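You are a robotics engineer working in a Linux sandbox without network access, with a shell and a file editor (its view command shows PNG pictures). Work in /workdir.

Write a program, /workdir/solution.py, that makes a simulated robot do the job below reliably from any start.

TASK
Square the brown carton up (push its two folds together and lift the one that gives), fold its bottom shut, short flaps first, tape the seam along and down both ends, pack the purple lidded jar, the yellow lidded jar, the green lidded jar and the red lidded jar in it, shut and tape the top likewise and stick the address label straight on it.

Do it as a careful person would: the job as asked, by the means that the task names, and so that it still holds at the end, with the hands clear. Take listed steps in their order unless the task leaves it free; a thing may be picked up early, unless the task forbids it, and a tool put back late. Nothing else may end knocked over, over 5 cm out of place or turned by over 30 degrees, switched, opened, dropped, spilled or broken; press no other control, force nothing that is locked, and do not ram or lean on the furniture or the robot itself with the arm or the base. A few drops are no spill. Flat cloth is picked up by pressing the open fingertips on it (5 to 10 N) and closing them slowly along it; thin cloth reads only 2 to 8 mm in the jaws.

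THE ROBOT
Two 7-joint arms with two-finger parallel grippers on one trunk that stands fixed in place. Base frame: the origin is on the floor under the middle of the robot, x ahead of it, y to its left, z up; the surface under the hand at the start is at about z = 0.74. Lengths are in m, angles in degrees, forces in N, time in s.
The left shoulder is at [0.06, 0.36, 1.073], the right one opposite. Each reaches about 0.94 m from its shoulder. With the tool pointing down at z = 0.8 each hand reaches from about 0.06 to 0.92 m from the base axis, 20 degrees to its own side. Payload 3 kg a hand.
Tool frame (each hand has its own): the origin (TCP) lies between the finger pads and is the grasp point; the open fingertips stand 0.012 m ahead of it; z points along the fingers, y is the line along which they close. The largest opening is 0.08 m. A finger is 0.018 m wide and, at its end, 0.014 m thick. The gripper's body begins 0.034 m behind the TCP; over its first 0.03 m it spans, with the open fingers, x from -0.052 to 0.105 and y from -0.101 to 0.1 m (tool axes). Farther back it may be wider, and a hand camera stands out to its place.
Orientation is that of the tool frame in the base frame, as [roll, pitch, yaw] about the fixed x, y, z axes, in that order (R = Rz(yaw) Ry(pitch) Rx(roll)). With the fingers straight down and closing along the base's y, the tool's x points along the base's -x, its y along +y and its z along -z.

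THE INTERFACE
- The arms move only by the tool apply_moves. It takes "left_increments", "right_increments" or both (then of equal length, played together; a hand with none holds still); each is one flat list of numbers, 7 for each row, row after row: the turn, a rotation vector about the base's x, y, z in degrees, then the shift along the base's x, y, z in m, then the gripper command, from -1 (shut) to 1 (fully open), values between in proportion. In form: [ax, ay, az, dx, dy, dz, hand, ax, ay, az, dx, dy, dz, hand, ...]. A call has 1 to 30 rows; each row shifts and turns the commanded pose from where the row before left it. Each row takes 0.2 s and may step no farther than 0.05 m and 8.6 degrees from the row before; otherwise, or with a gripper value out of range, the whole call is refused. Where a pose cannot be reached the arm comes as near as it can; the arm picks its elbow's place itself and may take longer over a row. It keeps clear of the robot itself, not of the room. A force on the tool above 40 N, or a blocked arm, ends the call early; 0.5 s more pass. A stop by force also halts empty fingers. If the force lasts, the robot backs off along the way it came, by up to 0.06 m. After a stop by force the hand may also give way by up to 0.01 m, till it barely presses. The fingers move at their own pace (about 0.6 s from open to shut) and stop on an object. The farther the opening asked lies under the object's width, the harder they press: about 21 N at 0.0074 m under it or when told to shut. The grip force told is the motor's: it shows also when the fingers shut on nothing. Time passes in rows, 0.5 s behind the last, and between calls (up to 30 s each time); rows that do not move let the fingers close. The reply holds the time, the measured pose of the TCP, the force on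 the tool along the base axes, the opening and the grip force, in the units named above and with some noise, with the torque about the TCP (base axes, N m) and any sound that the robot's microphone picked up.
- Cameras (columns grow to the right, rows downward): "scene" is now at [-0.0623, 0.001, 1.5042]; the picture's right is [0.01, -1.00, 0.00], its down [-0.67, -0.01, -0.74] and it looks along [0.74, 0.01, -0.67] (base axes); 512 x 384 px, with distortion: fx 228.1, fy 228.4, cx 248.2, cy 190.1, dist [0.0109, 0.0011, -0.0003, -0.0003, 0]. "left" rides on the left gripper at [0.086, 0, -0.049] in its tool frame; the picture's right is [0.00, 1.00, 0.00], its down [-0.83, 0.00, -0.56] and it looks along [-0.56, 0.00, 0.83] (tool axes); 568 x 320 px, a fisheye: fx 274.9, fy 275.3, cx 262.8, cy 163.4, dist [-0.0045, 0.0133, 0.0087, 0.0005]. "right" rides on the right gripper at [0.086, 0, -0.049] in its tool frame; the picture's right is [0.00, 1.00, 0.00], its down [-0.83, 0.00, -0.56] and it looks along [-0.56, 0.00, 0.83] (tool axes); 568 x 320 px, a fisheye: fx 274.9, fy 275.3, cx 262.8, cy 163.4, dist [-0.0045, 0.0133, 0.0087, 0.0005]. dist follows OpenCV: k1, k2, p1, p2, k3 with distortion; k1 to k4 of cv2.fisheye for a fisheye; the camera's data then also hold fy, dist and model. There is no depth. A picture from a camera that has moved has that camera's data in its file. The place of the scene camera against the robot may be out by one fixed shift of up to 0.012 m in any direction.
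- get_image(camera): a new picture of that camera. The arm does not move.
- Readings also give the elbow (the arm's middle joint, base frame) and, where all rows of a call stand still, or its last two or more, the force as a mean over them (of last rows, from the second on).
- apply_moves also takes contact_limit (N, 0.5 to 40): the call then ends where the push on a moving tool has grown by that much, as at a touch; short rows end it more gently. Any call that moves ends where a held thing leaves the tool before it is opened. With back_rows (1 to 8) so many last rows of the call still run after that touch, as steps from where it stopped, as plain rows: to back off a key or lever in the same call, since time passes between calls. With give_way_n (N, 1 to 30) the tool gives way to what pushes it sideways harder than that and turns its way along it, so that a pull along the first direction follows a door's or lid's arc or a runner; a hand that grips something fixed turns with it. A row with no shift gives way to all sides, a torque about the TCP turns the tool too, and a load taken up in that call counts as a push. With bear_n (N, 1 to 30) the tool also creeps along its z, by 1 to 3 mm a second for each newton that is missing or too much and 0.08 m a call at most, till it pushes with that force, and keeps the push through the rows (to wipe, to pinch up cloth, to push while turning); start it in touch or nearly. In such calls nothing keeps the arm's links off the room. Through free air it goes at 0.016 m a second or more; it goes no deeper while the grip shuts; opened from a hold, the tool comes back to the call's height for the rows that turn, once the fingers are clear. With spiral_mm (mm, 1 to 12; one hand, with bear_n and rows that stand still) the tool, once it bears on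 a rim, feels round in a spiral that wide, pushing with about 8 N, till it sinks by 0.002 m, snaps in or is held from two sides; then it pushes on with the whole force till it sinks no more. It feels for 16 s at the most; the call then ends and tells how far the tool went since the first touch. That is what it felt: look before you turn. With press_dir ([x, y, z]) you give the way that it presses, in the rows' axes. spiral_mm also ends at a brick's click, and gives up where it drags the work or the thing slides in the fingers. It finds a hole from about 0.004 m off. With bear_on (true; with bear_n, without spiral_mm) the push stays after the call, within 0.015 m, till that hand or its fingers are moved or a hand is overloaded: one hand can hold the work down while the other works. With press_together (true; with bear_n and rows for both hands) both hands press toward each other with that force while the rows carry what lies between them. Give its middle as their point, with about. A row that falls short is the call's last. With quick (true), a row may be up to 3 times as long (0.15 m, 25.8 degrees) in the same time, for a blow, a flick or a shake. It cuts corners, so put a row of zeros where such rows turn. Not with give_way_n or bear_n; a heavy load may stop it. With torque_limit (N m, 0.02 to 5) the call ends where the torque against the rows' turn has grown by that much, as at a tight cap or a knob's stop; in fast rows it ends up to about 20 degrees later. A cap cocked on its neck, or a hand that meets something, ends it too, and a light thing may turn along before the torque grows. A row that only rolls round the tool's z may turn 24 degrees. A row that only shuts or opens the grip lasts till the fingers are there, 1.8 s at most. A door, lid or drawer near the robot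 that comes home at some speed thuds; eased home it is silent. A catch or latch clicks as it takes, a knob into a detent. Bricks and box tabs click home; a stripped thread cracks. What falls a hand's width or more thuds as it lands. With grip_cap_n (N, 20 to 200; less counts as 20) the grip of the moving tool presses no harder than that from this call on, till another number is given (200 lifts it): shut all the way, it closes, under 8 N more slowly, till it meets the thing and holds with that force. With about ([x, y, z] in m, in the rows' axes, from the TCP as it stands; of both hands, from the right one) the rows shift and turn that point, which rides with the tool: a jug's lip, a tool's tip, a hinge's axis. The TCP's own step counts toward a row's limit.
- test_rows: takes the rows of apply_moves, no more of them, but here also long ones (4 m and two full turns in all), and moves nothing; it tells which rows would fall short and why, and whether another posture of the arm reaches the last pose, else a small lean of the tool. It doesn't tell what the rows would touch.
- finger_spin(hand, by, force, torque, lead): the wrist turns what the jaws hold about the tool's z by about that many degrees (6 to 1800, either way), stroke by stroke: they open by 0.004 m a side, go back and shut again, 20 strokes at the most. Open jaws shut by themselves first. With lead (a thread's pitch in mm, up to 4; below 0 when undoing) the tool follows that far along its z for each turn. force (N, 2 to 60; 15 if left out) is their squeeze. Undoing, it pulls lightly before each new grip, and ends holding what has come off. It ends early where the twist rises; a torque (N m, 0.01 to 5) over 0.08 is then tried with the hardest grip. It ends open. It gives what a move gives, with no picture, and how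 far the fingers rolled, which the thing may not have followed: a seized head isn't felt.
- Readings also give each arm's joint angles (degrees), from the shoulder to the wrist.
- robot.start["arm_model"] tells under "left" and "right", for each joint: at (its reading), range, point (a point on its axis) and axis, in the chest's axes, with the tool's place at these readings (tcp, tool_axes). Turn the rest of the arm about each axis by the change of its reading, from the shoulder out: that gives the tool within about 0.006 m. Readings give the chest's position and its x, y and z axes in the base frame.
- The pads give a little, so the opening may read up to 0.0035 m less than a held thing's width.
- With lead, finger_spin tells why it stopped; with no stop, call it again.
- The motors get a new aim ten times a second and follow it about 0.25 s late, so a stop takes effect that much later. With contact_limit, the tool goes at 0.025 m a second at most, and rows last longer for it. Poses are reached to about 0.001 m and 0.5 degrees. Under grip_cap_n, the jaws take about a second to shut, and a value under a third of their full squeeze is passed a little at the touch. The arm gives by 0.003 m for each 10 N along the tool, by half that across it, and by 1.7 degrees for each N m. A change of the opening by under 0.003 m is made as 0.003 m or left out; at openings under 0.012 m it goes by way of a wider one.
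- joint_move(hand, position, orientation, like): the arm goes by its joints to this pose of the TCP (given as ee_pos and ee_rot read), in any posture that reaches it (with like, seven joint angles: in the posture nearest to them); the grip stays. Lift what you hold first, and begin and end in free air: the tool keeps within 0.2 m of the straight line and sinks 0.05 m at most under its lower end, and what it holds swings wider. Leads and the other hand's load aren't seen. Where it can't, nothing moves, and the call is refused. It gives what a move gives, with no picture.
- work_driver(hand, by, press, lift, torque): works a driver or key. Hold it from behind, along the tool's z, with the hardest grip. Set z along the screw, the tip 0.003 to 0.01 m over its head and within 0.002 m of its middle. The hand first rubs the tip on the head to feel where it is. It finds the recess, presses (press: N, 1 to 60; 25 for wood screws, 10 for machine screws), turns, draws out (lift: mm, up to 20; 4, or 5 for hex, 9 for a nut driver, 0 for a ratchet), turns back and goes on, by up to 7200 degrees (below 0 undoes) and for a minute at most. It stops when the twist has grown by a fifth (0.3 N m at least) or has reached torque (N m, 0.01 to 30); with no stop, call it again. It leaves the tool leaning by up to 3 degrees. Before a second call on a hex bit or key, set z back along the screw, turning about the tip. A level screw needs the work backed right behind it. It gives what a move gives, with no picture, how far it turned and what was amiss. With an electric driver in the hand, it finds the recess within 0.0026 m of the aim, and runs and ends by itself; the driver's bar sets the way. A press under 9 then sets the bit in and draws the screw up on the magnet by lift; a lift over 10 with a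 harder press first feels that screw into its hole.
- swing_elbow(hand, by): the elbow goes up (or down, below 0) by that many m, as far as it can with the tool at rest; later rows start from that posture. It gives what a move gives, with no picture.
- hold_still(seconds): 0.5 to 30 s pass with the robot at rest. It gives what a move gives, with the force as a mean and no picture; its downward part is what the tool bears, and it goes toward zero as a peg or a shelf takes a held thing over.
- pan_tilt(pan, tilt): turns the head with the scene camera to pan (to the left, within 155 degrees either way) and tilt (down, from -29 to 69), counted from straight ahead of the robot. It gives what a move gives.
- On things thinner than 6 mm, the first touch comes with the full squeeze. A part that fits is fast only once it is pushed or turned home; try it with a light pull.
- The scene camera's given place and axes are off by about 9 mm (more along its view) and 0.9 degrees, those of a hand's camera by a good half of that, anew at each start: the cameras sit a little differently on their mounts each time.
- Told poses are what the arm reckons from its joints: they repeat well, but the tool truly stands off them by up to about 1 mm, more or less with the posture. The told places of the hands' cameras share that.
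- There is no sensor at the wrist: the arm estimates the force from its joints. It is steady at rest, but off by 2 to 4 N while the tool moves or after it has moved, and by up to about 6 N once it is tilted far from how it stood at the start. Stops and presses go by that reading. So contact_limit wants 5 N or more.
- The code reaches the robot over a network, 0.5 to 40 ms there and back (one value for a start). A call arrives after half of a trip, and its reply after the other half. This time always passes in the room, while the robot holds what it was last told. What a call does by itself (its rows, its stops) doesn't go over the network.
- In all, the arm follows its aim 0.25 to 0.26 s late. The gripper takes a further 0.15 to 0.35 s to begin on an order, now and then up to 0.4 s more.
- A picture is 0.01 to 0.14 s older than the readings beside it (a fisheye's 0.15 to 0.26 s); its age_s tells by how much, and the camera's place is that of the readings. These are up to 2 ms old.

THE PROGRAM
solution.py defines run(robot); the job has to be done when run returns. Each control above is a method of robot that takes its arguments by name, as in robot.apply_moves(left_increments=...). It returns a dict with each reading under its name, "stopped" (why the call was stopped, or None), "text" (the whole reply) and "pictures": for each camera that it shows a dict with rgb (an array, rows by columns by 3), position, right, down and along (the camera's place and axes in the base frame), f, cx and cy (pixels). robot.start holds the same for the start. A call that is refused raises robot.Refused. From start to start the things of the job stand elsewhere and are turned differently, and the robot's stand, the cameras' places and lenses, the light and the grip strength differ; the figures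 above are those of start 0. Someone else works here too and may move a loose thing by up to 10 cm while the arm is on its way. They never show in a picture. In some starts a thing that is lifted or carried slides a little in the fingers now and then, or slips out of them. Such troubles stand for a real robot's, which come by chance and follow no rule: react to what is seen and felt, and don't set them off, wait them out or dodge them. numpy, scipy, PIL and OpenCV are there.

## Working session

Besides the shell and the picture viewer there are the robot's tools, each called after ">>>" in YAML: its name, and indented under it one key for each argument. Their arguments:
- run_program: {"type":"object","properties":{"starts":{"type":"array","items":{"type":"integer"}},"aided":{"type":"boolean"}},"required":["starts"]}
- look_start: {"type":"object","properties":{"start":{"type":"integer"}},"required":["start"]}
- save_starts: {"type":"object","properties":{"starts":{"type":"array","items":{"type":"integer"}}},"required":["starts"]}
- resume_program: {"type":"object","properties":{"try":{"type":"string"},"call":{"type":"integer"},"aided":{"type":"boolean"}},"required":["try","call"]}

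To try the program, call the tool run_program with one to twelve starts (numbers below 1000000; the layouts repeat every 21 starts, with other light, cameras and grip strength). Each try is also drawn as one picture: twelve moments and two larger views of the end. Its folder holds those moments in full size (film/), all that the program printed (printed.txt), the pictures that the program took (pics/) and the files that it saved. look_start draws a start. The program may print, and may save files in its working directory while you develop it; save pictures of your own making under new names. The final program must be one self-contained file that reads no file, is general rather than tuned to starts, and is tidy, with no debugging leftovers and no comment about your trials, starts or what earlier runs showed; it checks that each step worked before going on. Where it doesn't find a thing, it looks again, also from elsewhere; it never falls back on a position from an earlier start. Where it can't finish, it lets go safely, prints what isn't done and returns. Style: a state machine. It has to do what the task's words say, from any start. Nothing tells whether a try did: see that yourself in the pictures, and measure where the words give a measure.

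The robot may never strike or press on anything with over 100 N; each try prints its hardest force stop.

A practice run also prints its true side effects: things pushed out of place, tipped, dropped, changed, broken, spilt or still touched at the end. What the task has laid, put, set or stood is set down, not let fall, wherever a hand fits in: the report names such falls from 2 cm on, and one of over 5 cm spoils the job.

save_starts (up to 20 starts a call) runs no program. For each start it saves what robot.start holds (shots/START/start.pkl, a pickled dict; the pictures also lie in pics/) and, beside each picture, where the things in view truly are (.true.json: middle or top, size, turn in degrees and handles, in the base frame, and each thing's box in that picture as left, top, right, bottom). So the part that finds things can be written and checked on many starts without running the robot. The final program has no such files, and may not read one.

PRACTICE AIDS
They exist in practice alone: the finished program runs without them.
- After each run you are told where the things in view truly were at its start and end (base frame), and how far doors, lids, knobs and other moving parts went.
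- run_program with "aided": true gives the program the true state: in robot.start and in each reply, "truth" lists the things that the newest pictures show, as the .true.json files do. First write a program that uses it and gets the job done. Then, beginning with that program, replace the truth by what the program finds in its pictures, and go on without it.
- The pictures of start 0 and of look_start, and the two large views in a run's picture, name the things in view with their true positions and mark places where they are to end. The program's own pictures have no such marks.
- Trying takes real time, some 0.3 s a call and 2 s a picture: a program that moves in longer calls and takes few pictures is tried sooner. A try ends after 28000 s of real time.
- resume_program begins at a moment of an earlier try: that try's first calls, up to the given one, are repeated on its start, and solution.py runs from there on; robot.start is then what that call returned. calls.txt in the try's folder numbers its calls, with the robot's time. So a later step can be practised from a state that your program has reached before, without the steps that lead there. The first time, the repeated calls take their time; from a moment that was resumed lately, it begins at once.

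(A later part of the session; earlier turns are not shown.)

```bash
cd /workdir; wc -l src/*.py; sed -n 440,740p src/c_job.py
```

```text
   364 src/a_base.py
   575 src/b_see.py
   980 src/c_job.py
   283 src/dev.py
  2202 total

    def press_down(self, hand, force, most):
        """Lowers a hand that is about to touch till it bears down with that force."""
        arms = self.arms
        rest, depth = arms.force(hand)[2], 0.0
        while depth < most:
            missing = force - (arms.force(hand)[2] - rest)
            if missing < 2:
                return
            stride = min(0.008, missing / 1800)
            depth += stride
            arms.move(hand, arms.shifted(hand, -stride * Z), step=0.004)
        if arms.force(hand)[2] - rest < force / 2:
            raise Setback("nothing is under the hand")

    def hold_shut(self):
        """The left hand presses both long flaps down, a finger on each, and so also holds the carton in place."""
        arms, carton = self.arms, self.carton
        tool = leaning(-carton.u, 20)
        arms.go(left=[(carton.at(-0.06, 0.05, 0.12), None, OPEN), (carton.at(-0.06, 0, 0.085), tool)],
                right=[(carton.at(-0.03, -0.25, 0.14),), (level(vec(0.6, -0.42, 0), 1.0), DOWN)])
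        arms.go(left=(carton.at(-0.06, 0, 0.02),), step=0.008)
        self.press_down("left", 20, 0.03)
        return "take_gun"

    def slide_carton(self):
        """Presses both long flaps down and so draws the carton to its berth."""
        arms, carton, berth = self.arms, self.carton, self.berth
        arms.go(left=(vec(0.5, 0.32, 1.08), DOWN),
                right=[(level(carton.lid, OVERHEAD), leaning(-carton.u, 0), OPEN), (carton.at(0, 0, 0.06),)])
        arms.go(right=(carton.at(0, 0, 0.02),), step=0.008)
        self.press_down("right", 16, 0.03)
        berth.flaps, berth.shut, self.carton = carton.flaps, carton.shut, berth
        arms.go(right=(level(berth.lid, arms.aim["right"][0][2]), leaning(-berth.u, 0)), step=0.01, turn=2)
        arms.go(right=(berth.at(0, 0, 0.06),), step=0.01)
        arms.go(right=(berth.at(-0.03, -0.09, 0.14),))
        return "take_stock"

    @staticmethod
    def tipped(place, yaw, pitch, clearance):
        """The tool's pose over `place` that has the gun nose down by `pitch` and so far above the table."""
        gun = rot(Z, yaw) @ rot(Y, pitch)
        return level(place, TABLE + clearance + (gun @ (GUN_HOLD - GUN_NOSE))[2]), gun @ GUN_TOOL

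    def on_handle(self, gun):
        return self.tipped(gun.at(GUN_HOLD), gun.yaw, 0, 0)

    def nose_down(self, place, clearance):
        return self.tipped(place, self.carton.yaw - 90, 90, clearance)

    def tipping(self, place, yaw):
        """The path from lying to hanging, on which the gun stays close above the table."""
        return [self.tipped(place, between(yaw, self.carton.yaw - 90, share), 90 * share, 0.03)
                for share in np.linspace(0, 1, 9)]

    def check_seat(self):
        if not self.eyes.handle_seated(self.eyes.glance("right")):
            raise Setback("the tape gun has slid in the fingers")

    def take_gun(self):
        arms, self.gun_astray = self.arms, self.gun_home is not None
        for _ in range(3):
            gun = self.scan("tape gun", self.eyes.gun, "right", GUN_VIEWS)
            hold, tool = self.on_handle(gun)
            arms.go(right=(hold - 0.14 * tool[:, 2], tool, opening(0.05)))
            gun = self.eyes.gun_again(self.eyes.shoot("right"), gun)
            if gun is None:
                continue
            hold, tool = self.on_handle(gun)
            arms.go(right=(hold - 0.05 * tool[:, 2], tool))
            if not arms.go(right=(hold,), step=0.015, contact_limit=10):
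                raise Setback("the fingers have met something above the handle")
            self.gun_home, self.gun_astray, self.jut = self.gun_home or gun, True, 0.0
            self.grasp("tape gun", "right", HANDLE[1])
            arms.go(right=self.tipping(hold, gun.yaw))
            return "carry_gun"
        raise Setback("the tape gun does not lie ready")

    def carry_gun(self):
        """Takes the hanging gun, close above the table, round the carton's corner to its far wall."""
        arms, carton, beside, behind = self.arms, self.carton, -HALF_WIDTH - 0.04, AT_WALL + 0.047
        for u, v, step in ((0.05, -0.16, 0.04), (0.08, beside, 0.025), (behind, beside, 0.02), (behind, 0, 0.02)):
            arms.go(right=self.nose_down(carton.at(u, v, 0), 0.03), step=step)
            self.check_seat()
        self.roll((AT_WALL + 0.012, -0.05, 5), step=0.03)
        return "tape_far_end"

    def roller_at(self, u, z, tilt, twist=0.0):
        """The tool's pose that has the gun's roller there on the seam, its handle tilted toward +u."""
        carton = self.carton
        gun = frame(-carton.v, -(Z * cosd(tilt) + carton.u * sind(tilt)))
        return carton.at(u, 0, z) + gun @ (GUN_HOLD - GUN_ROLLER - self.jut * X), gun @ GUN_TOOL @ rot(Z, twist)

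    def roll(self, *places, step=0.005, turn=3):
        self.arms.go(right=[self.roller_at(*place) for place in places], step=step, turn=turn)

    def roll_on_lid(self, *places):
        """Rolls under a steady push; the hand's height then tells how far the gun has slid in the fingers."""
        arms, path = self.arms, [self.roller_at(u, ROLLER_RADIUS, tilt) for u, tilt in places]
        arms.bear_down("right", path, max(1.0, ROLLER_PUSH + GUN_WEIGHT + self.hanging), step=0.005, turn=3)
        rise = (arms.aim["right"][0] - path[-1][0])[2] / cosd(places[-1][1])
        if self.jut + rise < -0.025:
            raise Setback("the lid is not under the roller")
        self.jut += rise

    def tape_far_end(self):
        """Starts the tape on the far wall; twisting the handle in the jaws is what presses the roller on."""
        arms = self.arms
        twist = max(6.0, 17 - 1.1 * (arms.reading["right_gripper_force"] - 21))
        for more in (0, 6):
            self.check_seat()
            self.roll((AT_WALL - 0.003, -0.05, 5), (AT_WALL - 0.003, -0.05, 5, twist + more))
            arms.sounds.clear()
            self.roll((AT_WALL - 0.003, -0.002, 5, twist + more + 7))
            if arms.heard("rip"):
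                break
            self.roll((AT_WALL + 0.003, -0.002, 5), (AT_WALL + 0.003, -0.045, 5))
        else:
            raise Setback("the tape does not stick")
        self.roll((AT_WALL - 0.003, 0.016, 5), (AT_WALL - 0.005, 0.036, 5), step=0.012, turn=6)
        self.check_seat()
        self.roll((0.088, 0.036, 3), step=0.012)
        self.jut, self.hanging = 0.036 - ROLLER_RADIUS, arms.force("right")[2]
        return "tape_seam"

    def tape_seam(self):
        """Halfway, the tape holds the flaps, and the left hand goes aside to hold the carton by its rim."""
        arms, carton = self.arms, self.carton
        carton.shut, carton.flaps = True, dict.fromkeys(FLAPS, 90.0)
        self.roll_on_lid(*[(0.088, 3)] * 12)
        self.roll_on_lid((0.02, 3))
        tool = leaning(carton.v, 40)
        rim = carton.at(0.02, 0.055, 0) - tool @ vec(FINGER_HALF, 0, TIP)
        arms.go(left=arms.shifted("left", 0.02 * Z), step=0.01)
        arms.go(left=[arms.shifted("left", 0.05 * Z), (carton.at(-0.1, 0.12, 0.08), rot(Z, -45) @ arms.aim["left"][1]),
                      (rim + 0.05 * Z + 0.04 * carton.v, tool, opening(0.05)), (rim + 0.008 * Z,)])
        self.press_down("left", 22, 0.035)
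        self.roll_on_lid((-0.02, -4), (-0.055, -14))
        self.roll_on_lid((-0.082, -23))
        return "tape_near_end"

    def tape_near_end(self):
        """Rolls down the near wall, pressing till the jaws just give."""
        arms, carton = self.arms, self.carton
        depth, tilt = -0.008, -84
        self.roll((-0.094, 0.009, -28), (-0.106, 0.014, -42), (depth - AT_WALL, 0.008, -62),
                  (depth - AT_WALL, -0.008, tilt), step=0.028, turn=7)
        gap, rest = arms.gap("right"), arms.force("right") @ carton.u
        depth += 0.004
        for z in (-0.008, -0.019, -0.03, -0.041, -0.052):
            self.roll((depth - AT_WALL, z, tilt))
            while depth < 0.02 and arms.gap("right") < gap + 0.001:
                push = rest - arms.force("right") @ carton.u
                if push > ROLLER_PUSH - 1:
                    break
                depth += 0.004 if push < 2 else 0.002
                self.roll((depth - AT_WALL, z, tilt))
        return "lay_gun"

    def lay_gun(self):
        """Draws the gun aside, which parts the tape, and rolls it onto its plate on the short way to its place."""
        arms, carton, home = self.arms, self.carton, self.gun_home
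        hold, _ = self.on_handle(home)
        way = ((carton.at(-AT_WALL - 0.21, -0.165, 0), 0.108, carton.yaw + 12, 90),
               (vec(self.edge - 0.06, -0.3, 0), 0.09, home.yaw / 2, 60),
               (home.at(GUN_HOLD - 0.11 * X), 0.065, home.yaw, 20), (hold, 0.056, home.yaw, 0))
        arms.go(right=[self.roller_at(-AT_WALL - 0.015, -0.052, -84)]
                + [(level(place, TABLE + z), rot(Z, yaw) @ rot(X, roll) @ GUN_TOOL) for place, z, yaw, roll in way])
        self.set_down(hold)
        arms.go(left=arms.shifted("left", 0.02 * Z), right=(hold + 0.02 * Z,), step=0.01)
        arms.go(left=(carton.at(0, 0.16, 0.14), leaning(carton.v, 10)), right=(hold + 0.08 * Z,))
        return "seize_gun"

    def return_gun(self):
        """Takes a gun that may hang from its handle's end back over the feeder, and turns the hand upright on it."""
        arms, carton, start = self.arms, self.carton, self.trail()[0] - 0.16 * X
        here = arms.aim["right"][0]
        u, v = carton.locate(here)
        if v > -0.2:
            aside, tool = self.nose_down(carton.at(max(u, -0.14), -0.2, 0), 0.19)
            arms.go(right=(level(aside, max(aside[2], here[2])), tool))
        arms.go(right=[self.nose_down(start, 0.19)] + [(start, tool) for _, tool in self.tipping(start, 0)[::-1]])
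        return "trail_gun"

    def trail(self):
        return [level(self.gun_home.at(GUN_TAIL) + ahead * X, TABLE + z) for ahead, z in TRAIL]

    def trail_gun(self):
        """Lays down a gun that hangs from its handle's end: the hand backs away, and the nose stays behind."""
        arms, (*path, end), tool = self.arms, self.trail(), self.arms.aim["right"][1]
        arms.go(right=[(place, frame(between(tool[:, 2], -Z, upright), tool[:, 0]))
                       for place, upright in zip((*path, end + 0.02 * Z), (0, 0, 0, 0.5, 1, 1, 1))], step=0.02, turn=5)
        self.set_down(end)
        self.withdraw()
        return "seize_gun"

    def at_home(self, gun):
        return gun is not None and gun.quarters == 0 and abs(gun.pitch) < 5 and gun.near(self.gun_home, 0.025, 10)

    def find_gun(self):
        """One look at its place may do; else both hands look all over the table. Also gives the label feeder's box."""
        views = self.scan("tape gun", list, "right", GUN_VIEWS[:1])
        gun = self.eyes.gun(views)
        if self.at_home(gun):
            return gun, []
        for spots in zip(*STRAY_VIEWS.values()):
            views += self.find("tape gun", list, {h: looking(*spot) for h, spot in zip(STRAY_VIEWS, spots)})
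        gun = self.eyes.gun(views, fallen=True)
        if gun is None:
            raise Setback("the tape gun is not to be seen")
        labels = filter(None, (self.eyes.label([view], *LABEL_AREA, 0, 20) for view in views[::-2]))
        return gun, [(level(middle, TABLE) + 0.013 * heading(yaw), rot(Z, yaw), FEEDER_ROOM)
                     for middle, yaw in itertools.islice(labels, 1)]

    def plan_grasp(self, parts, boxes):
        """The cost of the handiest grasp of the gun, that grasp, and where the carton has to stand for it."""
        carton, outline = self.carton, self.gun.at(0 * X) + GunShape(False).outline[:, 0] @ self.gun.turn.T
        berths = {None: (carton, 0.0)}
        for spot in BERTHS:
            berth = self.on_work_spot(carton.upright, spot)
            way = [Carton(place, berth.yaw, berth.upright) for place in np.linspace(carton.lid, berth.lid, 5)[1:]]
            berths[spot] = berth, 1.5 + BLOCKED / 8 * max(intrusion(outline, *place.room()) for place in way)
        plans = [(grasp.cost + effort + 1.5 * self.misses[grasp.part]
                  + BLOCKED * sum(intrusion(grasp.room, *box) for box in (berth.room(), *boxes)), grasp, berth)
                 for grasp in self.gun.grasps(parts) for berth, effort in berths.values()]
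        return min(plans, key=lambda plan: plan[0], default=(np.inf, None, None))

    def can_drag(self, gun):
        """Whether the gun lies flat, within reach and with free table between it and the robot."""
        leftmost = max(gun.at(point)[1] for point in (GUN_TAIL, GUN_ROLL, GUN_NOSE))
        return (gun.quarters % 2 == 0 and abs(gun.pitch) < 10 and leftmost < self.carton.lid[1] - 0.19
                and self.edge + 0.15 < gun.at(GUN_HEAD)[0] < 0.89)

    def seize_gun(self):
        """Takes the gun up, however it lies, unless it lies where it was found."""
        arms = self.arms
        gun, boxes = self.find_gun()
        self.gun = gun
        if self.at_home(gun):
            self.gun_astray = False
            return "take_stock"
        flip = gun.quarters == 2 and gun.near(self.gun_home, 0.05, 20)
        parts = ["tail"] if flip else [part for part in GUN_PARTS if part != "roll" or gun.quarters % 2]
        cost, grasp, self.berth = self.plan_grasp(parts, boxes)
        note("plan", cost, grasp, self.berth)
        if cost > 6 and self.can_drag(gun):
            return "drag_gun"
        if cost > 15:
            raise Setback("no hand can get at the tape gun")
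        if self.berth is not self.carton:
            return "slide_carton"
        self.gun_grasp = grasp
        self.misses[grasp.part] += 1
        before = grasp.hold - 0.06 * grasp.tool[:, 2]
        above = level(between(before, SHOULDER["right"], 0.08), OVERHEAD)
        arms.go(right=self.turning(above, OVERHEAD, 90, grasp.yaw))
        arms.go(right=(None, grasp.tool, opening(grasp.gap)))
        arms.go(right=[(level(before, max(before[2], 0.95)),), (before,), (grasp.hold,)], contact_limit=10)
        self.grasp("stray gun", "right", grasp.width)
        self.misses.clear()
        return "flip_gun" if flip else "bring_gun"

    def drag_gun(self):
        """Presses on the head of a gun that lies too near the feeder for a grasp, and draws it toward the robot."""
        arms, head = self.arms, level(self.gun.at(GUN_HEAD), TABLE + 0.068)
        tool = reaching("right", head)
        head = head - TIP * tool[:, 2]
        arms.go(right=[(level(between(head, SHOULDER["right"], 0.08), 0.95), tool, opening(0.02)), (head + 0.04 * Z,)])
        arms.go(right=(head,), step=0.01)
        self.press_down("right", 16, 0.03)
        arms.go(right=arms.shifted("right", -min(0.12, head[0] - self.edge - 0.1) * X), step=0.01)
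        self.withdraw()
        return "seize_gun"

    @staticmethod
    def turning(place, z, yaw, last_yaw, lean=0.0):
        return [(level(place, z), rot(Z, turn) @ rot(Y, -lean) @ DOWN) for turn in np.linspace(yaw, last_yaw, 4)]

    def bring_gun(self):
        """Lowers the gun onto its place; one that stood on edge is tilted there, so that it sinks onto its plate."""
        arms, home, grasp, quarters = self.arms, self.gun_home, self.gun_grasp, self.gun.quarters
        (here, tool), place = arms.aim["right"], home.at(GUN_PARTS[grasp.part][0])
        height = 1.15 if here[1] > min(-0.27, self.carton.lid[1] - 0.15) else max(here[2], 0.93)
        if quarters % 2 == 0 and self.gun.near(home, 0.12, 25):     # near enough to be dragged
            height = here[2]
        drawn_in = between(here, SHOULDER["right"], 0.5 * (height - 0.9) * (height > 1))
        arms.go(right=[(level(here, min(height, max(here[2], 0.95))),), (level(drawn_in, height),)], step=0.03)
        turning = self.turning(place, height, grasp.yaw, min(home.yaw + grasp.reverse, 190),
                               GUN_DROOP * cosd(grasp.reverse))
        arms.go(right=turning)
        tool = rot(heading(home.yaw), -35 * quarters * (quarters % 2)) @ turning[-1][1]
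        place = place + 0.02 * (quarters % 2) * Z
        arms.go(right=(level(place, min(height, place[2] + 0.11)), tool), step=0.02)
        self.set_down(place)
        self.withdraw()
        return "seize_gun"

    def flip_gun(self):
        """Raises a gun that lies on its roll till it hangs, and turns it about, to lay it down on its other side."""
        arms, (start, *path) = self.arms, self.trail()
        turning = self.turning(between(start, path[0], 0.8), start[2], self.gun.yaw, 166)
```

```bash
cd /workdir; grep -c "== drag_gun" runs/094_start*/log.txt; sed -n 740,980p src/c_job.py
```

```text
runs/094_start13/log.txt:0
runs/094_start16/log.txt:0
runs/094_start2/log.txt:0
runs/094_start62/log.txt:0
runs/094_start66/log.txt:0
runs/094_start9/log.txt:0
        turning = self.turning(between(start, path[0], 0.8), start[2], self.gun.yaw, 166)
        arms.go(right=[(place,) for place in path[-3::-1]] + turning, step=0.03)
        arms.go(right=[(None, rot(Y, 10) @ turning[-1][1]), (start, rot(Y, -42) @ turning[-1][1])], step=0.015, turn=5)
        return "trail_gun"

    def check_tape(self):
        """The tape has to lie along the whole seam and down both end walls."""
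        arms, carton, eyes = self.arms, self.carton, self.eyes

        def over_end(hand, aside):
            end = -SIDE[hand]
            return carton.at(end * 0.135, SIDE[hand] * aside, 0.1), leaning(end * carton.u, of(hand, (10, -5)))

        shares = [eyes.taped(eyes.latest, carton, (carton.at(-0.09, 0, 0), carton.at(0.09, 0, 0)), Z)]
        arms.both(lambda h: [over_end(h, 0.13), over_end(h, 0.03)])
        views = eyes.shoot(*HANDS)
        arms.both(lambda h: over_end(h, 0.13))
        for end in (-1, 1):
            u = end * (HALF_LENGTH + CARD / 2)
            shares.append(eyes.taped(views, carton, (carton.at(u, 0, -0.008), carton.at(u, 0, -0.042)), end * carton.u))
        self.taped = min(shares) > 0.9
        if self.taped:
            return "take_stock"
        self.hover(*HANDS)
        return "hold_shut"

    # ---- turning over

    def turn_over(self):
        """Clasps the long walls between both hands and rolls the carton onto its bottom."""
        arms, carton, goal = self.arms, self.carton, self.on_work_spot(upright=True)

        def clasp(height, place, roll, pitch, slack):
            """Both hands' poses; their fingertips grip only while they meet the wall nearly square."""
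            across, poses = place.v, {}
            reach = HALF_WIDTH + CARD / 2 + TIP * cosd(pitch) + FINGER_HALF * abs(sind(pitch)) + slack
            for hand in HANDS:
                outward = SIDE[hand] * across
                tool = rot(across, roll) @ frame(-outward * cosd(pitch) - Z * sind(pitch), -Z)
                poses[hand] = (level(place.lid, height) + reach * outward, tool)
            return poses

        def through(*stages, **options):
            arms.both(lambda h: [clasp(*stage)[h] for stage in stages], **options)

        low, high, squeeze = 0.846, 0.93, -0.006
        rest = TABLE + carton.lid[2] - low + 0.003
        for hand in HANDS:
            arms.move(hand, (carton.at(-0.03, SIDE[hand] * 0.2, 0.14), leaning(-carton.u, 0), OPEN))
            arms.swing(hand, *clasp(0.97, carton, 0, 30, 0.08)[hand], CLASP_POSTURE[hand])
        through((high, carton, 0, 20, 0.03), (low, carton, 0, 11, 0.012))
        through((low, carton, 0, 11, squeeze), step=0.004)
        through((low + 0.02, carton, 0, 11, squeeze), step=0.006)
        through((high, goal, 0, 8, squeeze), step=0.015, turn=3)
        through(*[(high, goal, roll, 8 - 16 * roll / 180, squeeze) for roll in range(5, 181, 5)], turn=5.1)
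        through((rest + 0.015, goal, 180, -11, squeeze), step=0.015)
        through((rest, goal, 180, -11, squeeze), step=0.004)
        through((rest, goal, 180, -11, 0.01), step=0.004)
        through((rest + 0.03, goal, 180, -30, 0.03), (rest + 0.16, goal, 180, -35, 0.1))
        self.carton, self.taped = goal, False
        for hand in HANDS:
            arms.swing(hand, goal.at(-0.03, SIDE[hand] * 0.2, 0.17), leaning(-goal.u, 0), PLAIN_POSTURE[hand])
        return "take_stock"

    # ---- packing

    def unpacked(self):
        return [colour for colour in JARS if colour not in self.packed]

    def find_jar(self, colour, finder):
        return self.scan(f"{colour} jar", lambda views: finder(views, colour, *JAR_AREA), "left", JAR_VIEWS)

    @staticmethod
    def on_lid(lid):
        return lid + (TIP - JAR_PINCH) * Z, reaching("left", lid)

    def take_jar(self):
        arms, (colour, *others) = self.arms, self.unpacked()
        arms.go(right=RIGHT_ASIDE)
        try:
            lid = self.find_jar(colour, self.eyes.jar)
        except Setback:
            return "raise_jar"
        neighbours = [self.eyes.jar(self.eyes.latest, other, *JAR_AREA) for other in others]
        for _ in range(3):
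            hold, tool = self.on_lid(lid)
            arms.go(left=(hold + 0.06 * Z, tool, opening(0.068)))
            lid = self.eyes.jar(self.eyes.shoot("left"), colour, lid, 0.12)
            if lid is None:
                return "raise_jar"
            if np.linalg.norm(self.on_lid(lid)[0] - hold) < 0.012:
                break
        hold, tool = self.on_lid(lid)
        arms.go(left=(hold + 0.025 * Z, tool), step=0.015)
        if not arms.go(left=(hold,), step=0.005, contact_limit=8):
            raise Setback("the fingers have met something above the lid")
        self.jar_foot = tool.T @ (lid - JAR_HEIGHT * Z - hold)
        self.grasp(f"{colour} jar", "left", 2 * LID_RADIUS)
        self.carry_jar(hold, neighbours)
        return "put_jar"

    def packing_pose(self, u, v, foot):
        """The tool's pose that has the held jar's foot there; the camera keeps off the flap next to the jar's place."""
        tool = leaning(-np.sign(JAR_PLACES[self.unpacked()[0]][1]) * self.carton.v, 0)
        return level(self.carton.at(u, v, 0), foot) - tool @ self.jar_foot, tool

    def carry_jar(self, hold, neighbours):
        """Brings the jar up to the carton's side; it stays low unless another jar is in its way."""
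        goal = self.packing_pose(-0.02, 0.27, TABLE + 0.025)
        way = np.linspace(hold, goal[0], 20)
        if any(lid is None or np.linalg.norm((way - lid)[:, :2], axis=1).min() < 2 * LID_RADIUS + 0.012
               for lid in neighbours):
            self.arms.go(left=(hold + (JAR_HEIGHT + 0.025) * Z,), step=0.025)
            goal = self.packing_pose(-0.02, 0.27, BOARD_TOP + JAR_HEIGHT + 0.015)
        self.arms.go(left=goal, step=0.025)

    def put_jar(self):
        arms, carton, (u, v) = self.arms, self.carton, JAR_PLACES[self.unpacked()[0]]
        over_flap = carton.lid[2] + FLAP * cosd(carton.flaps["left"]) + 0.016
        place, _ = self.packing_pose(u, v, TABLE + 2 * CARD)
        arms.go(left=[self.packing_pose(*point) for point in
                      ((u, 0.21, over_flap), (u, 0.09, over_flap), (u, v, carton.lid[2] + 0.016))])
        arms.go(left=(place + 0.04 * Z,), step=0.015)
        if not arms.go(left=(place + 0.016 * Z,), step=0.005, contact_limit=12):
            raise Setback("the jar has met something on its way into the carton")
        self.set_down(place)
        arms.go(left=(place + 0.05 * Z,), step=0.01)
        arms.go(left=[(level(place, 0.96),), (carton.at(-0.03, 0.06, 0.14), DOWN)])
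        return "take_stock"

    def raise_jar(self):
        """Takes a jar that lies on its side by its lid."""
        arms, colour = self.arms, self.unpacked()[0]

        def on_jar(middle, yaw):
            turn = np.clip((yaw + 215) % 360 - 215, -200, 130)      # the closing jaws turn the jar by the rest
            return self.turning(middle - LID_HOLD * heading(yaw), middle[2] + 0.001, 0, turn, LID_LEAN)

        middle, yaw = self.find_jar(colour, self.eyes.fallen_jar)
        path = on_jar(middle, yaw)
        arms.go(left=[(place + 0.22 * Z, tool) for place, tool in path] + [(path[-1][0] + 0.12 * Z,)])
        seen = self.eyes.fallen_jar(self.eyes.shoot("left"), colour, middle, 0.08)
        if seen is None:
            raise Setback(f"the {colour} jar is no longer where it lay")
        hold, tool = on_jar(*seen)[-1]
        arms.go(left=(hold + 0.06 * Z, tool))
        if not arms.go(left=(hold,), step=0.005, contact_limit=8):
            raise Setback("the fingers have met something beside the fallen jar")
        self.grasp("fallen jar", "left", 2 * LID_RADIUS)
        return "stand_jar"

    def stand_jar(self):
        """Stands the jar in front of the board, with the hand coming in from the side."""
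        arms, place = self.arms, vec(self.edge + 0.065, 0.22, TABLE + JAR_HEIGHT / 2 + LID_HOLD)
        tool = frame(heading(-70) * cosd(LID_LEAN) - Z * sind(LID_LEAN), Z)
        arms.go(left=(level(arms.aim["left"][0], 0.92),), step=0.025)
        arms.swing("left", level(place, 0.92), tool, JAR_POSTURE)
        arms.go(left=(place + 0.015 * Z,), step=0.015)
        self.set_down(place)
        arms.go(left=[(place - 0.05 * tool[:, 2], tool, OPEN), (level(place - 0.05 * tool[:, 2], 0.95),)], step=0.015)
        arms.swing("left", vec(0.6, 0.25, 1.0), DOWN, PLAIN_POSTURE["left"])
        return "take_jar"

    # ---- labelling

    def fetch_label(self):
        """Pinches the label's overhanging end and peels it off the feeder."""
        arms = self.arms
        middle, yaw = self.scan("label", lambda views: self.eyes.label(views, *LABEL_AREA, 0, 40), "right", LABEL_VIEWS)
        ahead = heading(yaw)
        tool = frame(ahead * cosd(42) - Z * sind(42), -heading(yaw + 90))

        def tips(x, z):
            return middle + (x + LABEL_PINCH - LABEL_LENGTH / 2) * ahead + z * Z - TIP * tool[:, 2], tool

        arms.go(left=(self.carton.at(0, 0.2, 0.14),), right=(vec(0.6, -0.33, 1.0), rot(Z, 90) @ DOWN, opening(0.03)))
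        arms.swing("right", *tips(-0.06, 0.13), LABEL_POSTURE)
        arms.go(right=tips(-0.04, 0.07))
        seen = self.eyes.label(self.eyes.shoot("right"), middle, 0.012, yaw, 4)
        if seen is None:
            raise Setback("the label is no longer where it was")
        middle = seen[0]
        arms.go(right=tips(-0.035, 0), step=0.02)
        arms.go(right=tips(0, 0), step=0.008)
        arms.set_grip("right", opening(0.016))
        arms.go(right=[tips(0.002, 0.01), tips(0.006, 0.02)], step=0.005)
        arms.set_grip("right", SHUT)
        arms.go(right=[tips(*place) for place in ((0.01, 0.04), (0.015, 0.07), (0, 0.11), (-0.03, 0.15))], step=0.008)
        if arms.gap("right") < 0.0001 and self.eyes.label(self.eyes.shoot("right"), middle, 0.012, yaw, 4):
            raise Setback("the label has stayed on the feeder")
        return "lay_label"

    def lay_label(self):
        """Touches the hanging end down and rolls the label onto the lid; the left hand keeps it there."""
        arms, carton = self.arms, self.carton
        tool = frame(carton.u * cosd(35) - Z * sind(35), -carton.v)
        end = LABEL_PLACE[0] + LABEL_LENGTH / 2

        def tips(back, z):
            return carton.at(end - back, LABEL_PLACE[1], z) - TIP * tool[:, 2], tool

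        arms.go(right=tips(0.068, 0.13))
        arms.go(right=[tips(*place) for place in ((0.068, 0.07), (0.082, 0.05), (0.092, 0.03), (0.0965, 0.017))],
                step=0.004)
        press = rot(carton.u, -12) @ frame(-Z, carton.u)
        arms.go(left=[(carton.at(0.06, 0.14, 0.08), press, SHUT), (carton.at(end, LABEL_PLACE[1], 0.05),),
                      (carton.at(end - 0.013, LABEL_PLACE[1], 0.018),)])
        self.press_down("left", 8, 0.015)
        arms.set_grip("right", opening(0.014))
        arms.go(right=[tips(0.105, 0.019), tips(0.12, 0.02), tips(0.15, 0.03)], step=0.003)
        arms.go(left=arms.shifted("left", 0.05 * Z), right=tips(0.2, 0.12))
        arms.go(left=[(carton.at(0.03, 0.14, 0.12),), (carton.at(-0.03, 0.2, 0.14), leaning(carton.v, 5), OPEN)])
        return "smooth_label"

    def smooth_label(self):
        arms, carton = self.arms, self.carton
        tool = leaning(-carton.u, 0)
        arms.swing("right", carton.at(-0.06, -0.05, 0.14), tool, PLAIN_POSTURE["right"])
        for gap in (0.004, 0.042):
            path = []
            for u in LABEL_PLACE[0] + np.linspace(1, -1, 7) * (LABEL_LENGTH / 2 - 0.008):
                path += [(carton.at(u, LABEL_PLACE[1], z), tool, opening(gap)) for z in (0.018, 0.005, 0.005, 0.018)]
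            arms.go(right=(carton.at(0, LABEL_PLACE[1], 0.04), tool, opening(gap)))
            arms.go(right=path, step=0.005)
        return "check_label"

    def check_label(self):
        carton = self.hover(*HANDS)
        seen = self.eyes.label(self.eyes.latest, carton.at(*LABEL_PLACE, 0), 0.04, carton.yaw, 40)
        if seen is None:
            raise Setback("the label is not on the lid")
        self.labelled = abs(seen[1] - carton.yaw) < 5
        return "stand_clear" if self.labelled else "give_up"

    def stand_clear(self):
        self.arms.both(lambda h: (vec(0.5, SIDE[h] * 0.3, OVERHEAD), DOWN, OPEN))
        return "done"


def run(robot):
    Job(robot).work()
```

```bash
cd /workdir; cat tmp/q6.py | head -30; python3 tmp/q6.py 2>&1 | tail -30; cat exp/s9.py exp/d9.py | head -120
```

```text
import glob,re
n=0
for f in sorted(glob.glob('runs/09[0123]_start*/log.txt')+glob.glob('runs/08[5-9]_start*/log.txt')):
    L=open(f).read().splitlines(); g=None
    for i,l in enumerate(L):
        if l.startswith('   GUN ['): g=re.sub(r' score.*','',l[7:])
        if l.startswith('   PLAN cost'):
            n+=1
            c=float(l.split()[2])
            if c>4.5:
                nxt=[m for m in L[i+1:i+40] if m.startswith(('SETBACK','== '))][:2]
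                print(f[5:-8].replace('_start','s'),g,' '.join(l.split()[2:6]),'|',' '.join(re.sub(r'\(after.*','',x)[:48] for x in nxt))
print(n)
090s12 [988,91,758] ypr [-94,-4,178] inf | SETBACK seize_gun no hand can get at the tape gu == recover 
090s12 [994,91,758] ypr [-94,-3,178] inf | SETBACK seize_gun no hand can get at the tape gu == recover 
090s12 [998,91,759] ypr [-94,-3,180] inf | SETBACK seize_gun no hand can get at the tape gu == recover 
090s13 [1024,-212,892] ypr [172,41,221] inf | SETBACK seize_gun no hand can get at the tape gu == recover 
090s13 [1025,-212,892] ypr [172,41,221] inf | SETBACK seize_gun no hand can get at the tape gu == recover 
090s13 [1024,-212,892] ypr [172,41,221] inf | SETBACK seize_gun no hand can get at the tape gu == recover 
090s3 [1030,-35,886] ypr [209,34,270] inf | SETBACK seize_gun no hand can get at the tape gu == recover 
090s3 [1030,-35,886] ypr [209,34,270] inf | SETBACK seize_gun no hand can get at the tape gu == recover 
090s3 [1030,-35,886] ypr [209,34,270] inf | SETBACK seize_gun no hand can get at the tape gu == recover 
090s6 [1034,-307,768] ypr [136,-1,181] inf | SETBACK seize_gun no hand can get at the tape gu == recover 
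090s6 [1035,-307,767] ypr [136,-1,182] inf | SETBACK seize_gun no hand can get at the tape gu == recover 
090s6 [1035,-307,768] ypr [136,-1,182] inf | SETBACK seize_gun no hand can get at the tape gu == recover 
090s8 [944,142,772] ypr [-105,-21,271] inf | SETBACK seize_gun no hand can get at the tape gu == recover 
090s8 [944,142,772] ypr [-105,-21,271] inf | SETBACK seize_gun no hand can get at the tape gu == recover 
090s8 [944,142,773] ypr [-105,-21,271] inf | SETBACK seize_gun no hand can get at the tape gu == recover 
092s1 [949,-53,768] ypr [98,0,0] inf | SETBACK seize_gun no hand can get at the tape gu == recover 
092s1 [949,-53,768] ypr [98,0,0] inf | SETBACK seize_gun no hand can get at the tape gu == recover 
092s1 [949,-53,768] ypr [98,0,0] inf | SETBACK seize_gun no hand can get at the tape gu == recover 
092s60 [1014,-132,895] ypr [200,41,221] inf | SETBACK seize_gun no hand can get at the tape gu == recover 
092s60 [1014,-132,895] ypr [200,41,221] inf | SETBACK seize_gun no hand can get at the tape gu == recover 
092s60 [1014,-132,895] ypr [200,41,221] inf | SETBACK seize_gun no hand can get at the tape gu == recover 
092s62 [777,-322,756] ypr [-92,-4,178] 11.7 neck own 0.4 | SETBACK seize_gun the fingers have not taken the == recover 
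092s62 [809,-314,758] ypr [-95,-4,179] 12.1 tail own 5.6 | == bring_gun  SETBACK bring_gun stopped in row 3 (right hand):
092s66 [763,-340,755] ypr [-81,-4,179] 9.9 neck own 7.3 | SETBACK seize_gun the fingers have not taken the == recover 
092s66 [776,-333,760] ypr [-83,-3,179] 10.2 waist own 2.8 | SETBACK seize_gun the fingers have not taken the == recover 
74
SEED=1; PICK=[1,2,2,2,2,2,3]; COUNT=2; STOP_AT='turn_over'; TOP=False; VIEWS=False; FAILS=3; FINISH=False
# real carton; the fingers let go of the gun for a moment while the hand moves on
import random
INJ = dict(plan=None, rows=0, state=None, fails=0, fresh=False)
KINDS = [('take_gun', 12, 34), ('carry_gun', 0, 6), ('carry_gun', 5, 15), ('tape_far_end', 2, 12), ('lay_gun', 12, 20)]
def gun_truth(job, tag):
    P = job.arms.robot; P.fresh = set()
    for c in ('scene', 'right', 'left'):
        _call(job.arms, 'get_image', camera=c)
    t = P.things.get('red tape gun')
    log('   GUNTRUTH', tag, *(('fresh' if 'red tape gun' in P.fresh else 'stale', r1(vec(*t['centre']) * 1000, None), r1(vec(*t['handles'][0]) * 1000, None), t['yaw'], t['tilt']) if t else ()))

_call = Arms.call
def call(self, control, **kw):
    job = self.robot.job
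    if INJ['plan'] is None and job.gun_home is not None:
        rng = random.Random(SEED + int(job.gun_home.yaw * 1e4))
        INJ['plan'] = [(KINDS[k][0], rng.randrange(*KINDS[k][1:])) for k in sorted(rng.choices(PICK, k=COUNT), key=lambda k: k == 4)]
        log('   PLAN', INJ['plan'])
    if INJ['state'] != job.state:
        INJ['state'], INJ['rows'] = job.state, 0
    plan = INJ['plan']
    if control != 'apply_moves' or list(kw) != ['right_increments'] or not plan or job.load is None or job.state != plan[0][0] \
            or job.carton.upright != TOP:
        return _call(self, control, **kw)
    rows = np.reshape(kw['right_increments'], (-1, 7)).copy()
    k = plan[0][1] - INJ['rows']
    INJ['rows'] += len(rows)
    if k >= len(rows):
        return _call(self, control, **kw)
    spec = plan.pop(0)
    rows = np.vstack([rows, [[0, 0, 0, 0, 0, 0, -1]] * 8])[:30]
    rows[k:k + 3, 6] = opening(0.036)
    r = dict(_call(self, control, right_increments=rows.ravel().tolist()))
    log('   INJECTED', spec, 'gap', self.gap('right'))
    if self.gap('right') < 0.005:
        _call(self, 'hold_still', seconds=1)
        r['stopped'], INJ['fresh'] = 'INJ: the held thing left the tool', True
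    return r
Arms.call = call

EXTRA = [((0.8, -0.3, 1.1, 90, 0), (0.7, 0.25, 1.1, -90, 0)), ((0.76, -0.16, 1.1, 10, 25), (0.6, 0.3, 1.1, -40, 20)),
         ((0.6, -0.3, 1.1, 20, 20), (0.8, 0.12, 1.08, -70, 0)), ((0.66, -0.36, 1.05, 100, 0), (0.62, 0.06, 1.12, 0, 0))]
_step = Job.step
def step(self):
    if self.state == 'seize_gun' and INJ['fresh']:
        INJ['fresh'] = False
        first = self.arms.robot.n
        for pair in EXTRA if VIEWS else ():
            with contextlib.suppress(Setback):
                self.arms.go(**{h: (vec(x, y, z), rot(Z, t) @ rot(Y, -l) @ DOWN, OPEN) for h, (x, y, z, t, l) in zip(('right', 'left'), pair)})
            self.eyes.shoot(*HANDS)
        if VIEWS:
            self.withdraw()
        gun_truth(self, f'dropped views {first}..{self.arms.robot.n}')
        snapshot(self)
    if self.state == 'take_stock' and not self.gun_astray:
        INJ['fails'] = 0
        for k in [k for k in self.visits if k[0] != 'take_stock']:
            del self.visits[k]
        self.visits.clear()
        if INJ['plan'] == [] and not FINISH:
            log('   DRILL END all recovered')
            raise Halt
    if self.state == 'recover':
        INJ['fails'] += 1
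    if INJ['fails'] > FAILS or self.arms.reading['time'] > 1800 or self.state == STOP_AT:
        log('   DRILL END', self.state, INJ)
        raise Halt
    return _step(self)
Job.step = step
```

```bash
cd /workdir; cat tools/build.py; grep -nE "== |PLAN|GUN|SETBACK|INJ" runs/092_start62/log.txt | sed -n '18,70p' | cut -c1-150;  grep -nE "== |PLAN|GUN|SETBACK|INJ" runs/092_start66/log.txt | sed -n '18,60p' | cut -c1-150
```

```text
#!/usr/bin/env python3
"""build.py [final] [from=RUN:STATE[:k]] [until=STATE] [begin=STATE] [eyes=TruthEyes] [v=1] [strict=0] [keep=0] [x=extra.py]"""
import sys,glob,base64,os
os.chdir('/workdir')
o=dict(a.split('=',1) if '=' in a else (a,'1') for a in sys.argv[1:])
src=''.join(open(f).read() for f in sorted(glob.glob('src/[a-z]_*.py')))
if 'final' in o:
    import re
    src=src.replace('\n\ndef note(*a):\n    pass\n','')
    src=re.sub(r'(?m)^ +note\(.*\n','',src)
    assert 'note' not in src
else:
    snap=''
    if 'from' in o:
        r,st,*k=o['from'].split(':'); r,_,st_=r.partition('s'); d=glob.glob(f'runs/{int(r):03d}_'+(f'start{st_}' if st_ else '*'))[0]
        fs=sorted(glob.glob(f'{d}/**/snap_*_{st}.pkl',recursive=True)); f=fs[int(k[0]) if k else 0]
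        snap=base64.b64encode(open(f,'rb').read()).decode(); print('resume',os.path.basename(d),'call',int(os.path.basename(f).split('_')[1]))
    src+=open('src/dev.py').read()
    for x in o.get('x','').split(','):
        if x: src+='\n'+open(x).read()
    src+=f"\nSNAP={snap!r}\nUNTIL={o.get('until')!r}\nBEGIN={o.get('begin')!r}\nEYES={o.get('eyes','LogEyes')!r}\nVERBOSE={int(o.get('v',0))}\nSTRICT={int(o.get('strict',1))}\nKEEP={int(o.get('keep',1))}\n"
open('solution.py','w').write(src)
compile(src,'solution.py','exec')
121:== hold_shut (after call 131)
127:== take_gun (after call 136)
129:   GUN [659,-458,769] ypr [10,0,0] score [[0.57]] 
131:   GUN_AGAIN [659,-456,769] ypr [9,0,0] score [[0.51]] ERR [1.2,0.1,0.0,-1.0]
137:== carry_gun (after call 147)
147:== tape_far_end (after call 156)
158:SETBACK tape_far_end the tape gun has slid in the fingers
160:== recover (after call 168)
163:== return_gun (after call 170) jut 0.0 hang 0.0
165:== trail_gun (after call 171)
175:== seize_gun (after call 180)
177:   GUN [627,-464,769] ypr [-1,0,0] score [[0.56]] ERR [1.4,-1.3,0.0,-0.6]
182:   GUN [627,-464,768] ypr [0,0,1] score [[0.6]] ERR [1.9,-1.0,-0.6,-0.3]
184:   PLAN cost 0.0 neck own 0.0 gap 46 yaw -0 rev 0 z[0.28, 0.01, -0.96] berth [654, -38]
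190:== bring_gun (after call 204)
200:== seize_gun (after call 213)
202:   GUN [658,-458,769] ypr [9,0,0] score [[0.57]] ERR [1.0,-0.7,0.0,-0.4]
203:== take_stock (after call 216)
207:== hold_shut (after call 220)
213:== take_gun (after call 225)
215:   GUN [659,-458,769] ypr [9,0,0] score [[0.58]] ERR [1.5,-0.7,0.0,-0.4]
217:   GUN_AGAIN [658,-456,769] ypr [8,0,0] score [[0.52]] ERR [1.1,0.5,0.0,-1.1]
223:== carry_gun (after call 236)
233:== tape_far_end (after call 245)
248:== take_gun (after call 258)
250:   GUN [659,-457,769] ypr [9,0,0] score [[0.57]] ERR [1.4,-1.0,0.0,-0.3]
252:   GUN_AGAIN [659,-454,769] ypr [8,0,0] score [[0.52]] ERR [0.8,0.4,0.0,-1.1]
258:== carry_gun (after call 269)
263:SETBACK carry_gun the tape gun has slid in the fingers
265:== recover (after call 276)
268:== return_gun (after call 278) jut 0.0 hang 0.0
272:== trail_gun (after call 281)
282:== seize_gun (after call 290)
284:   GUN [608,-468,769] ypr [1,0,0] score [[0.54]] ERR [1.6,-0.9,-0.0,-0.6]
289:   GUN [608,-468,768] ypr [2,0,1] score [[0.58]] ERR [1.7,-0.5,-0.3,-0.2]
291:   PLAN cost 0.0 neck own 0.0 gap 46 yaw 2 rev 0 z[0.28, 0.02, -0.96] berth [649, -39]
297:== bring_gun (after call 314)
307:== seize_gun (after call 323)
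309:   GUN [659,-458,769] ypr [8,0,0] score [[0.58]] ERR [1.5,-0.6,0.0,-0.5]
310:== take_stock (after call 326)
314:== hold_shut (after call 330)
320:== take_gun (after call 335)
322:   GUN [659,-458,769] ypr [8,0,0] score [[0.57]] 
324:   GUN_AGAIN [658,-456,769] ypr [8,0,0] score [[0.51]] ERR [1.8,0.6,0.0,-1.3]
330:== carry_gun (after call 346)
340:== tape_far_end (after call 355)
355:== take_gun (after call 368)
357:   GUN [660,-457,769] ypr [9,0,0] score [[0.56]] ERR [1.6,-1.1,0.0,0.1]
359:   GUN_AGAIN [659,-455,769] ypr [8,0,0] score [[0.51]] ERR [1.6,0.1,0.0,-0.7]
365:== carry_gun (after call 379)
375:== tape_far_end (after call 388)
390:== take_gun (after call 401)
392:   GUN [661,-458,769] ypr [9,0,0] score [[0.57]] ERR [1.7,-1.7,0.0,-0.1]
121:== hold_shut (after call 131)
127:== take_gun (after call 136)
129:   GUN [659,-458,769] ypr [10,0,0] score [[0.57]] 
131:   GUN_AGAIN [658,-456,769] ypr [9,0,0] score [[0.52]] ERR [0.4,-0.4,0.0,-1.2]
137:== carry_gun (after call 147)
147:== tape_far_end (after call 156)
158:SETBACK tape_far_end the tape gun has slid in the fingers
160:== recover (after call 168)
163:== return_gun (after call 170) jut 0.0 hang 0.0
165:== trail_gun (after call 171)
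175:== seize_gun (after call 180)
177:   GUN [627,-464,769] ypr [0,0,0] score [[0.55]] ERR [1.1,-1.5,0.0,-0.0]
182:   GUN [628,-465,766] ypr [0,0,1] score [[0.6]] ERR [2.1,-1.4,-1.6,0.3]
184:   PLAN cost 0.0 neck own 0.0 gap 46 yaw 0 rev 0 z[0.28, 0.02, -0.96] berth [655, -39]
190:== bring_gun (after call 204)
200:== seize_gun (after call 213)
202:   GUN [657,-458,769] ypr [9,0,0] score [[0.58]] ERR [0.8,-1.1,0.0,-0.3]
203:== take_stock (after call 216)
207:== hold_shut (after call 220)
213:== take_gun (after call 225)
215:   GUN [657,-458,769] ypr [9,0,0] score [[0.59]] 
217:   GUN_AGAIN [657,-455,769] ypr [8,0,0] score [[0.52]] ERR [0.9,-0.1,0.0,-1.2]
223:== carry_gun (after call 236)
233:== tape_far_end (after call 245)
248:== take_gun (after call 258)
250:   GUN [659,-457,769] ypr [9,0,0] score [[0.58]] ERR [0.7,-1.3,0.0,-0.5]
252:   GUN_AGAIN [659,-455,769] ypr [8,0,0] score [[0.52]] ERR [0.8,-0.8,0.0,-1.0]
258:== carry_gun (after call 269)
265:SETBACK carry_gun the tape gun has slid in the fingers
267:== recover (after call 278)
270:== return_gun (after call 280) jut 0.0 hang 0.0
273:SETBACK return_gun stopped in row 22 (right hand): the held thing left the tool; the commanded pose is now the measured one
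275:== recover (after call 285)
281:== take_stock (after call 290)
284:== seize_gun (after call 294)
286:   GUN None score [[0.23]] 
291:   GUN [763,-340,755] ypr [-81,-4,179] score [[0.62]] ERR [-2.2,-3.8,-5.8,-0.5]
293:   PLAN cost 9.9 neck own 7.3 gap 58 yaw -81 rev 0 z[0.32, 0.05, -0.95] berth [647, -42]
299:SETBACK seize_gun the fingers have not taken the stray gun
301:== recover (after call 321)
307:== take_stock (after call 326)
310:== seize_gun (after call 330)
312:   GUN None score [[0.25]] 
```

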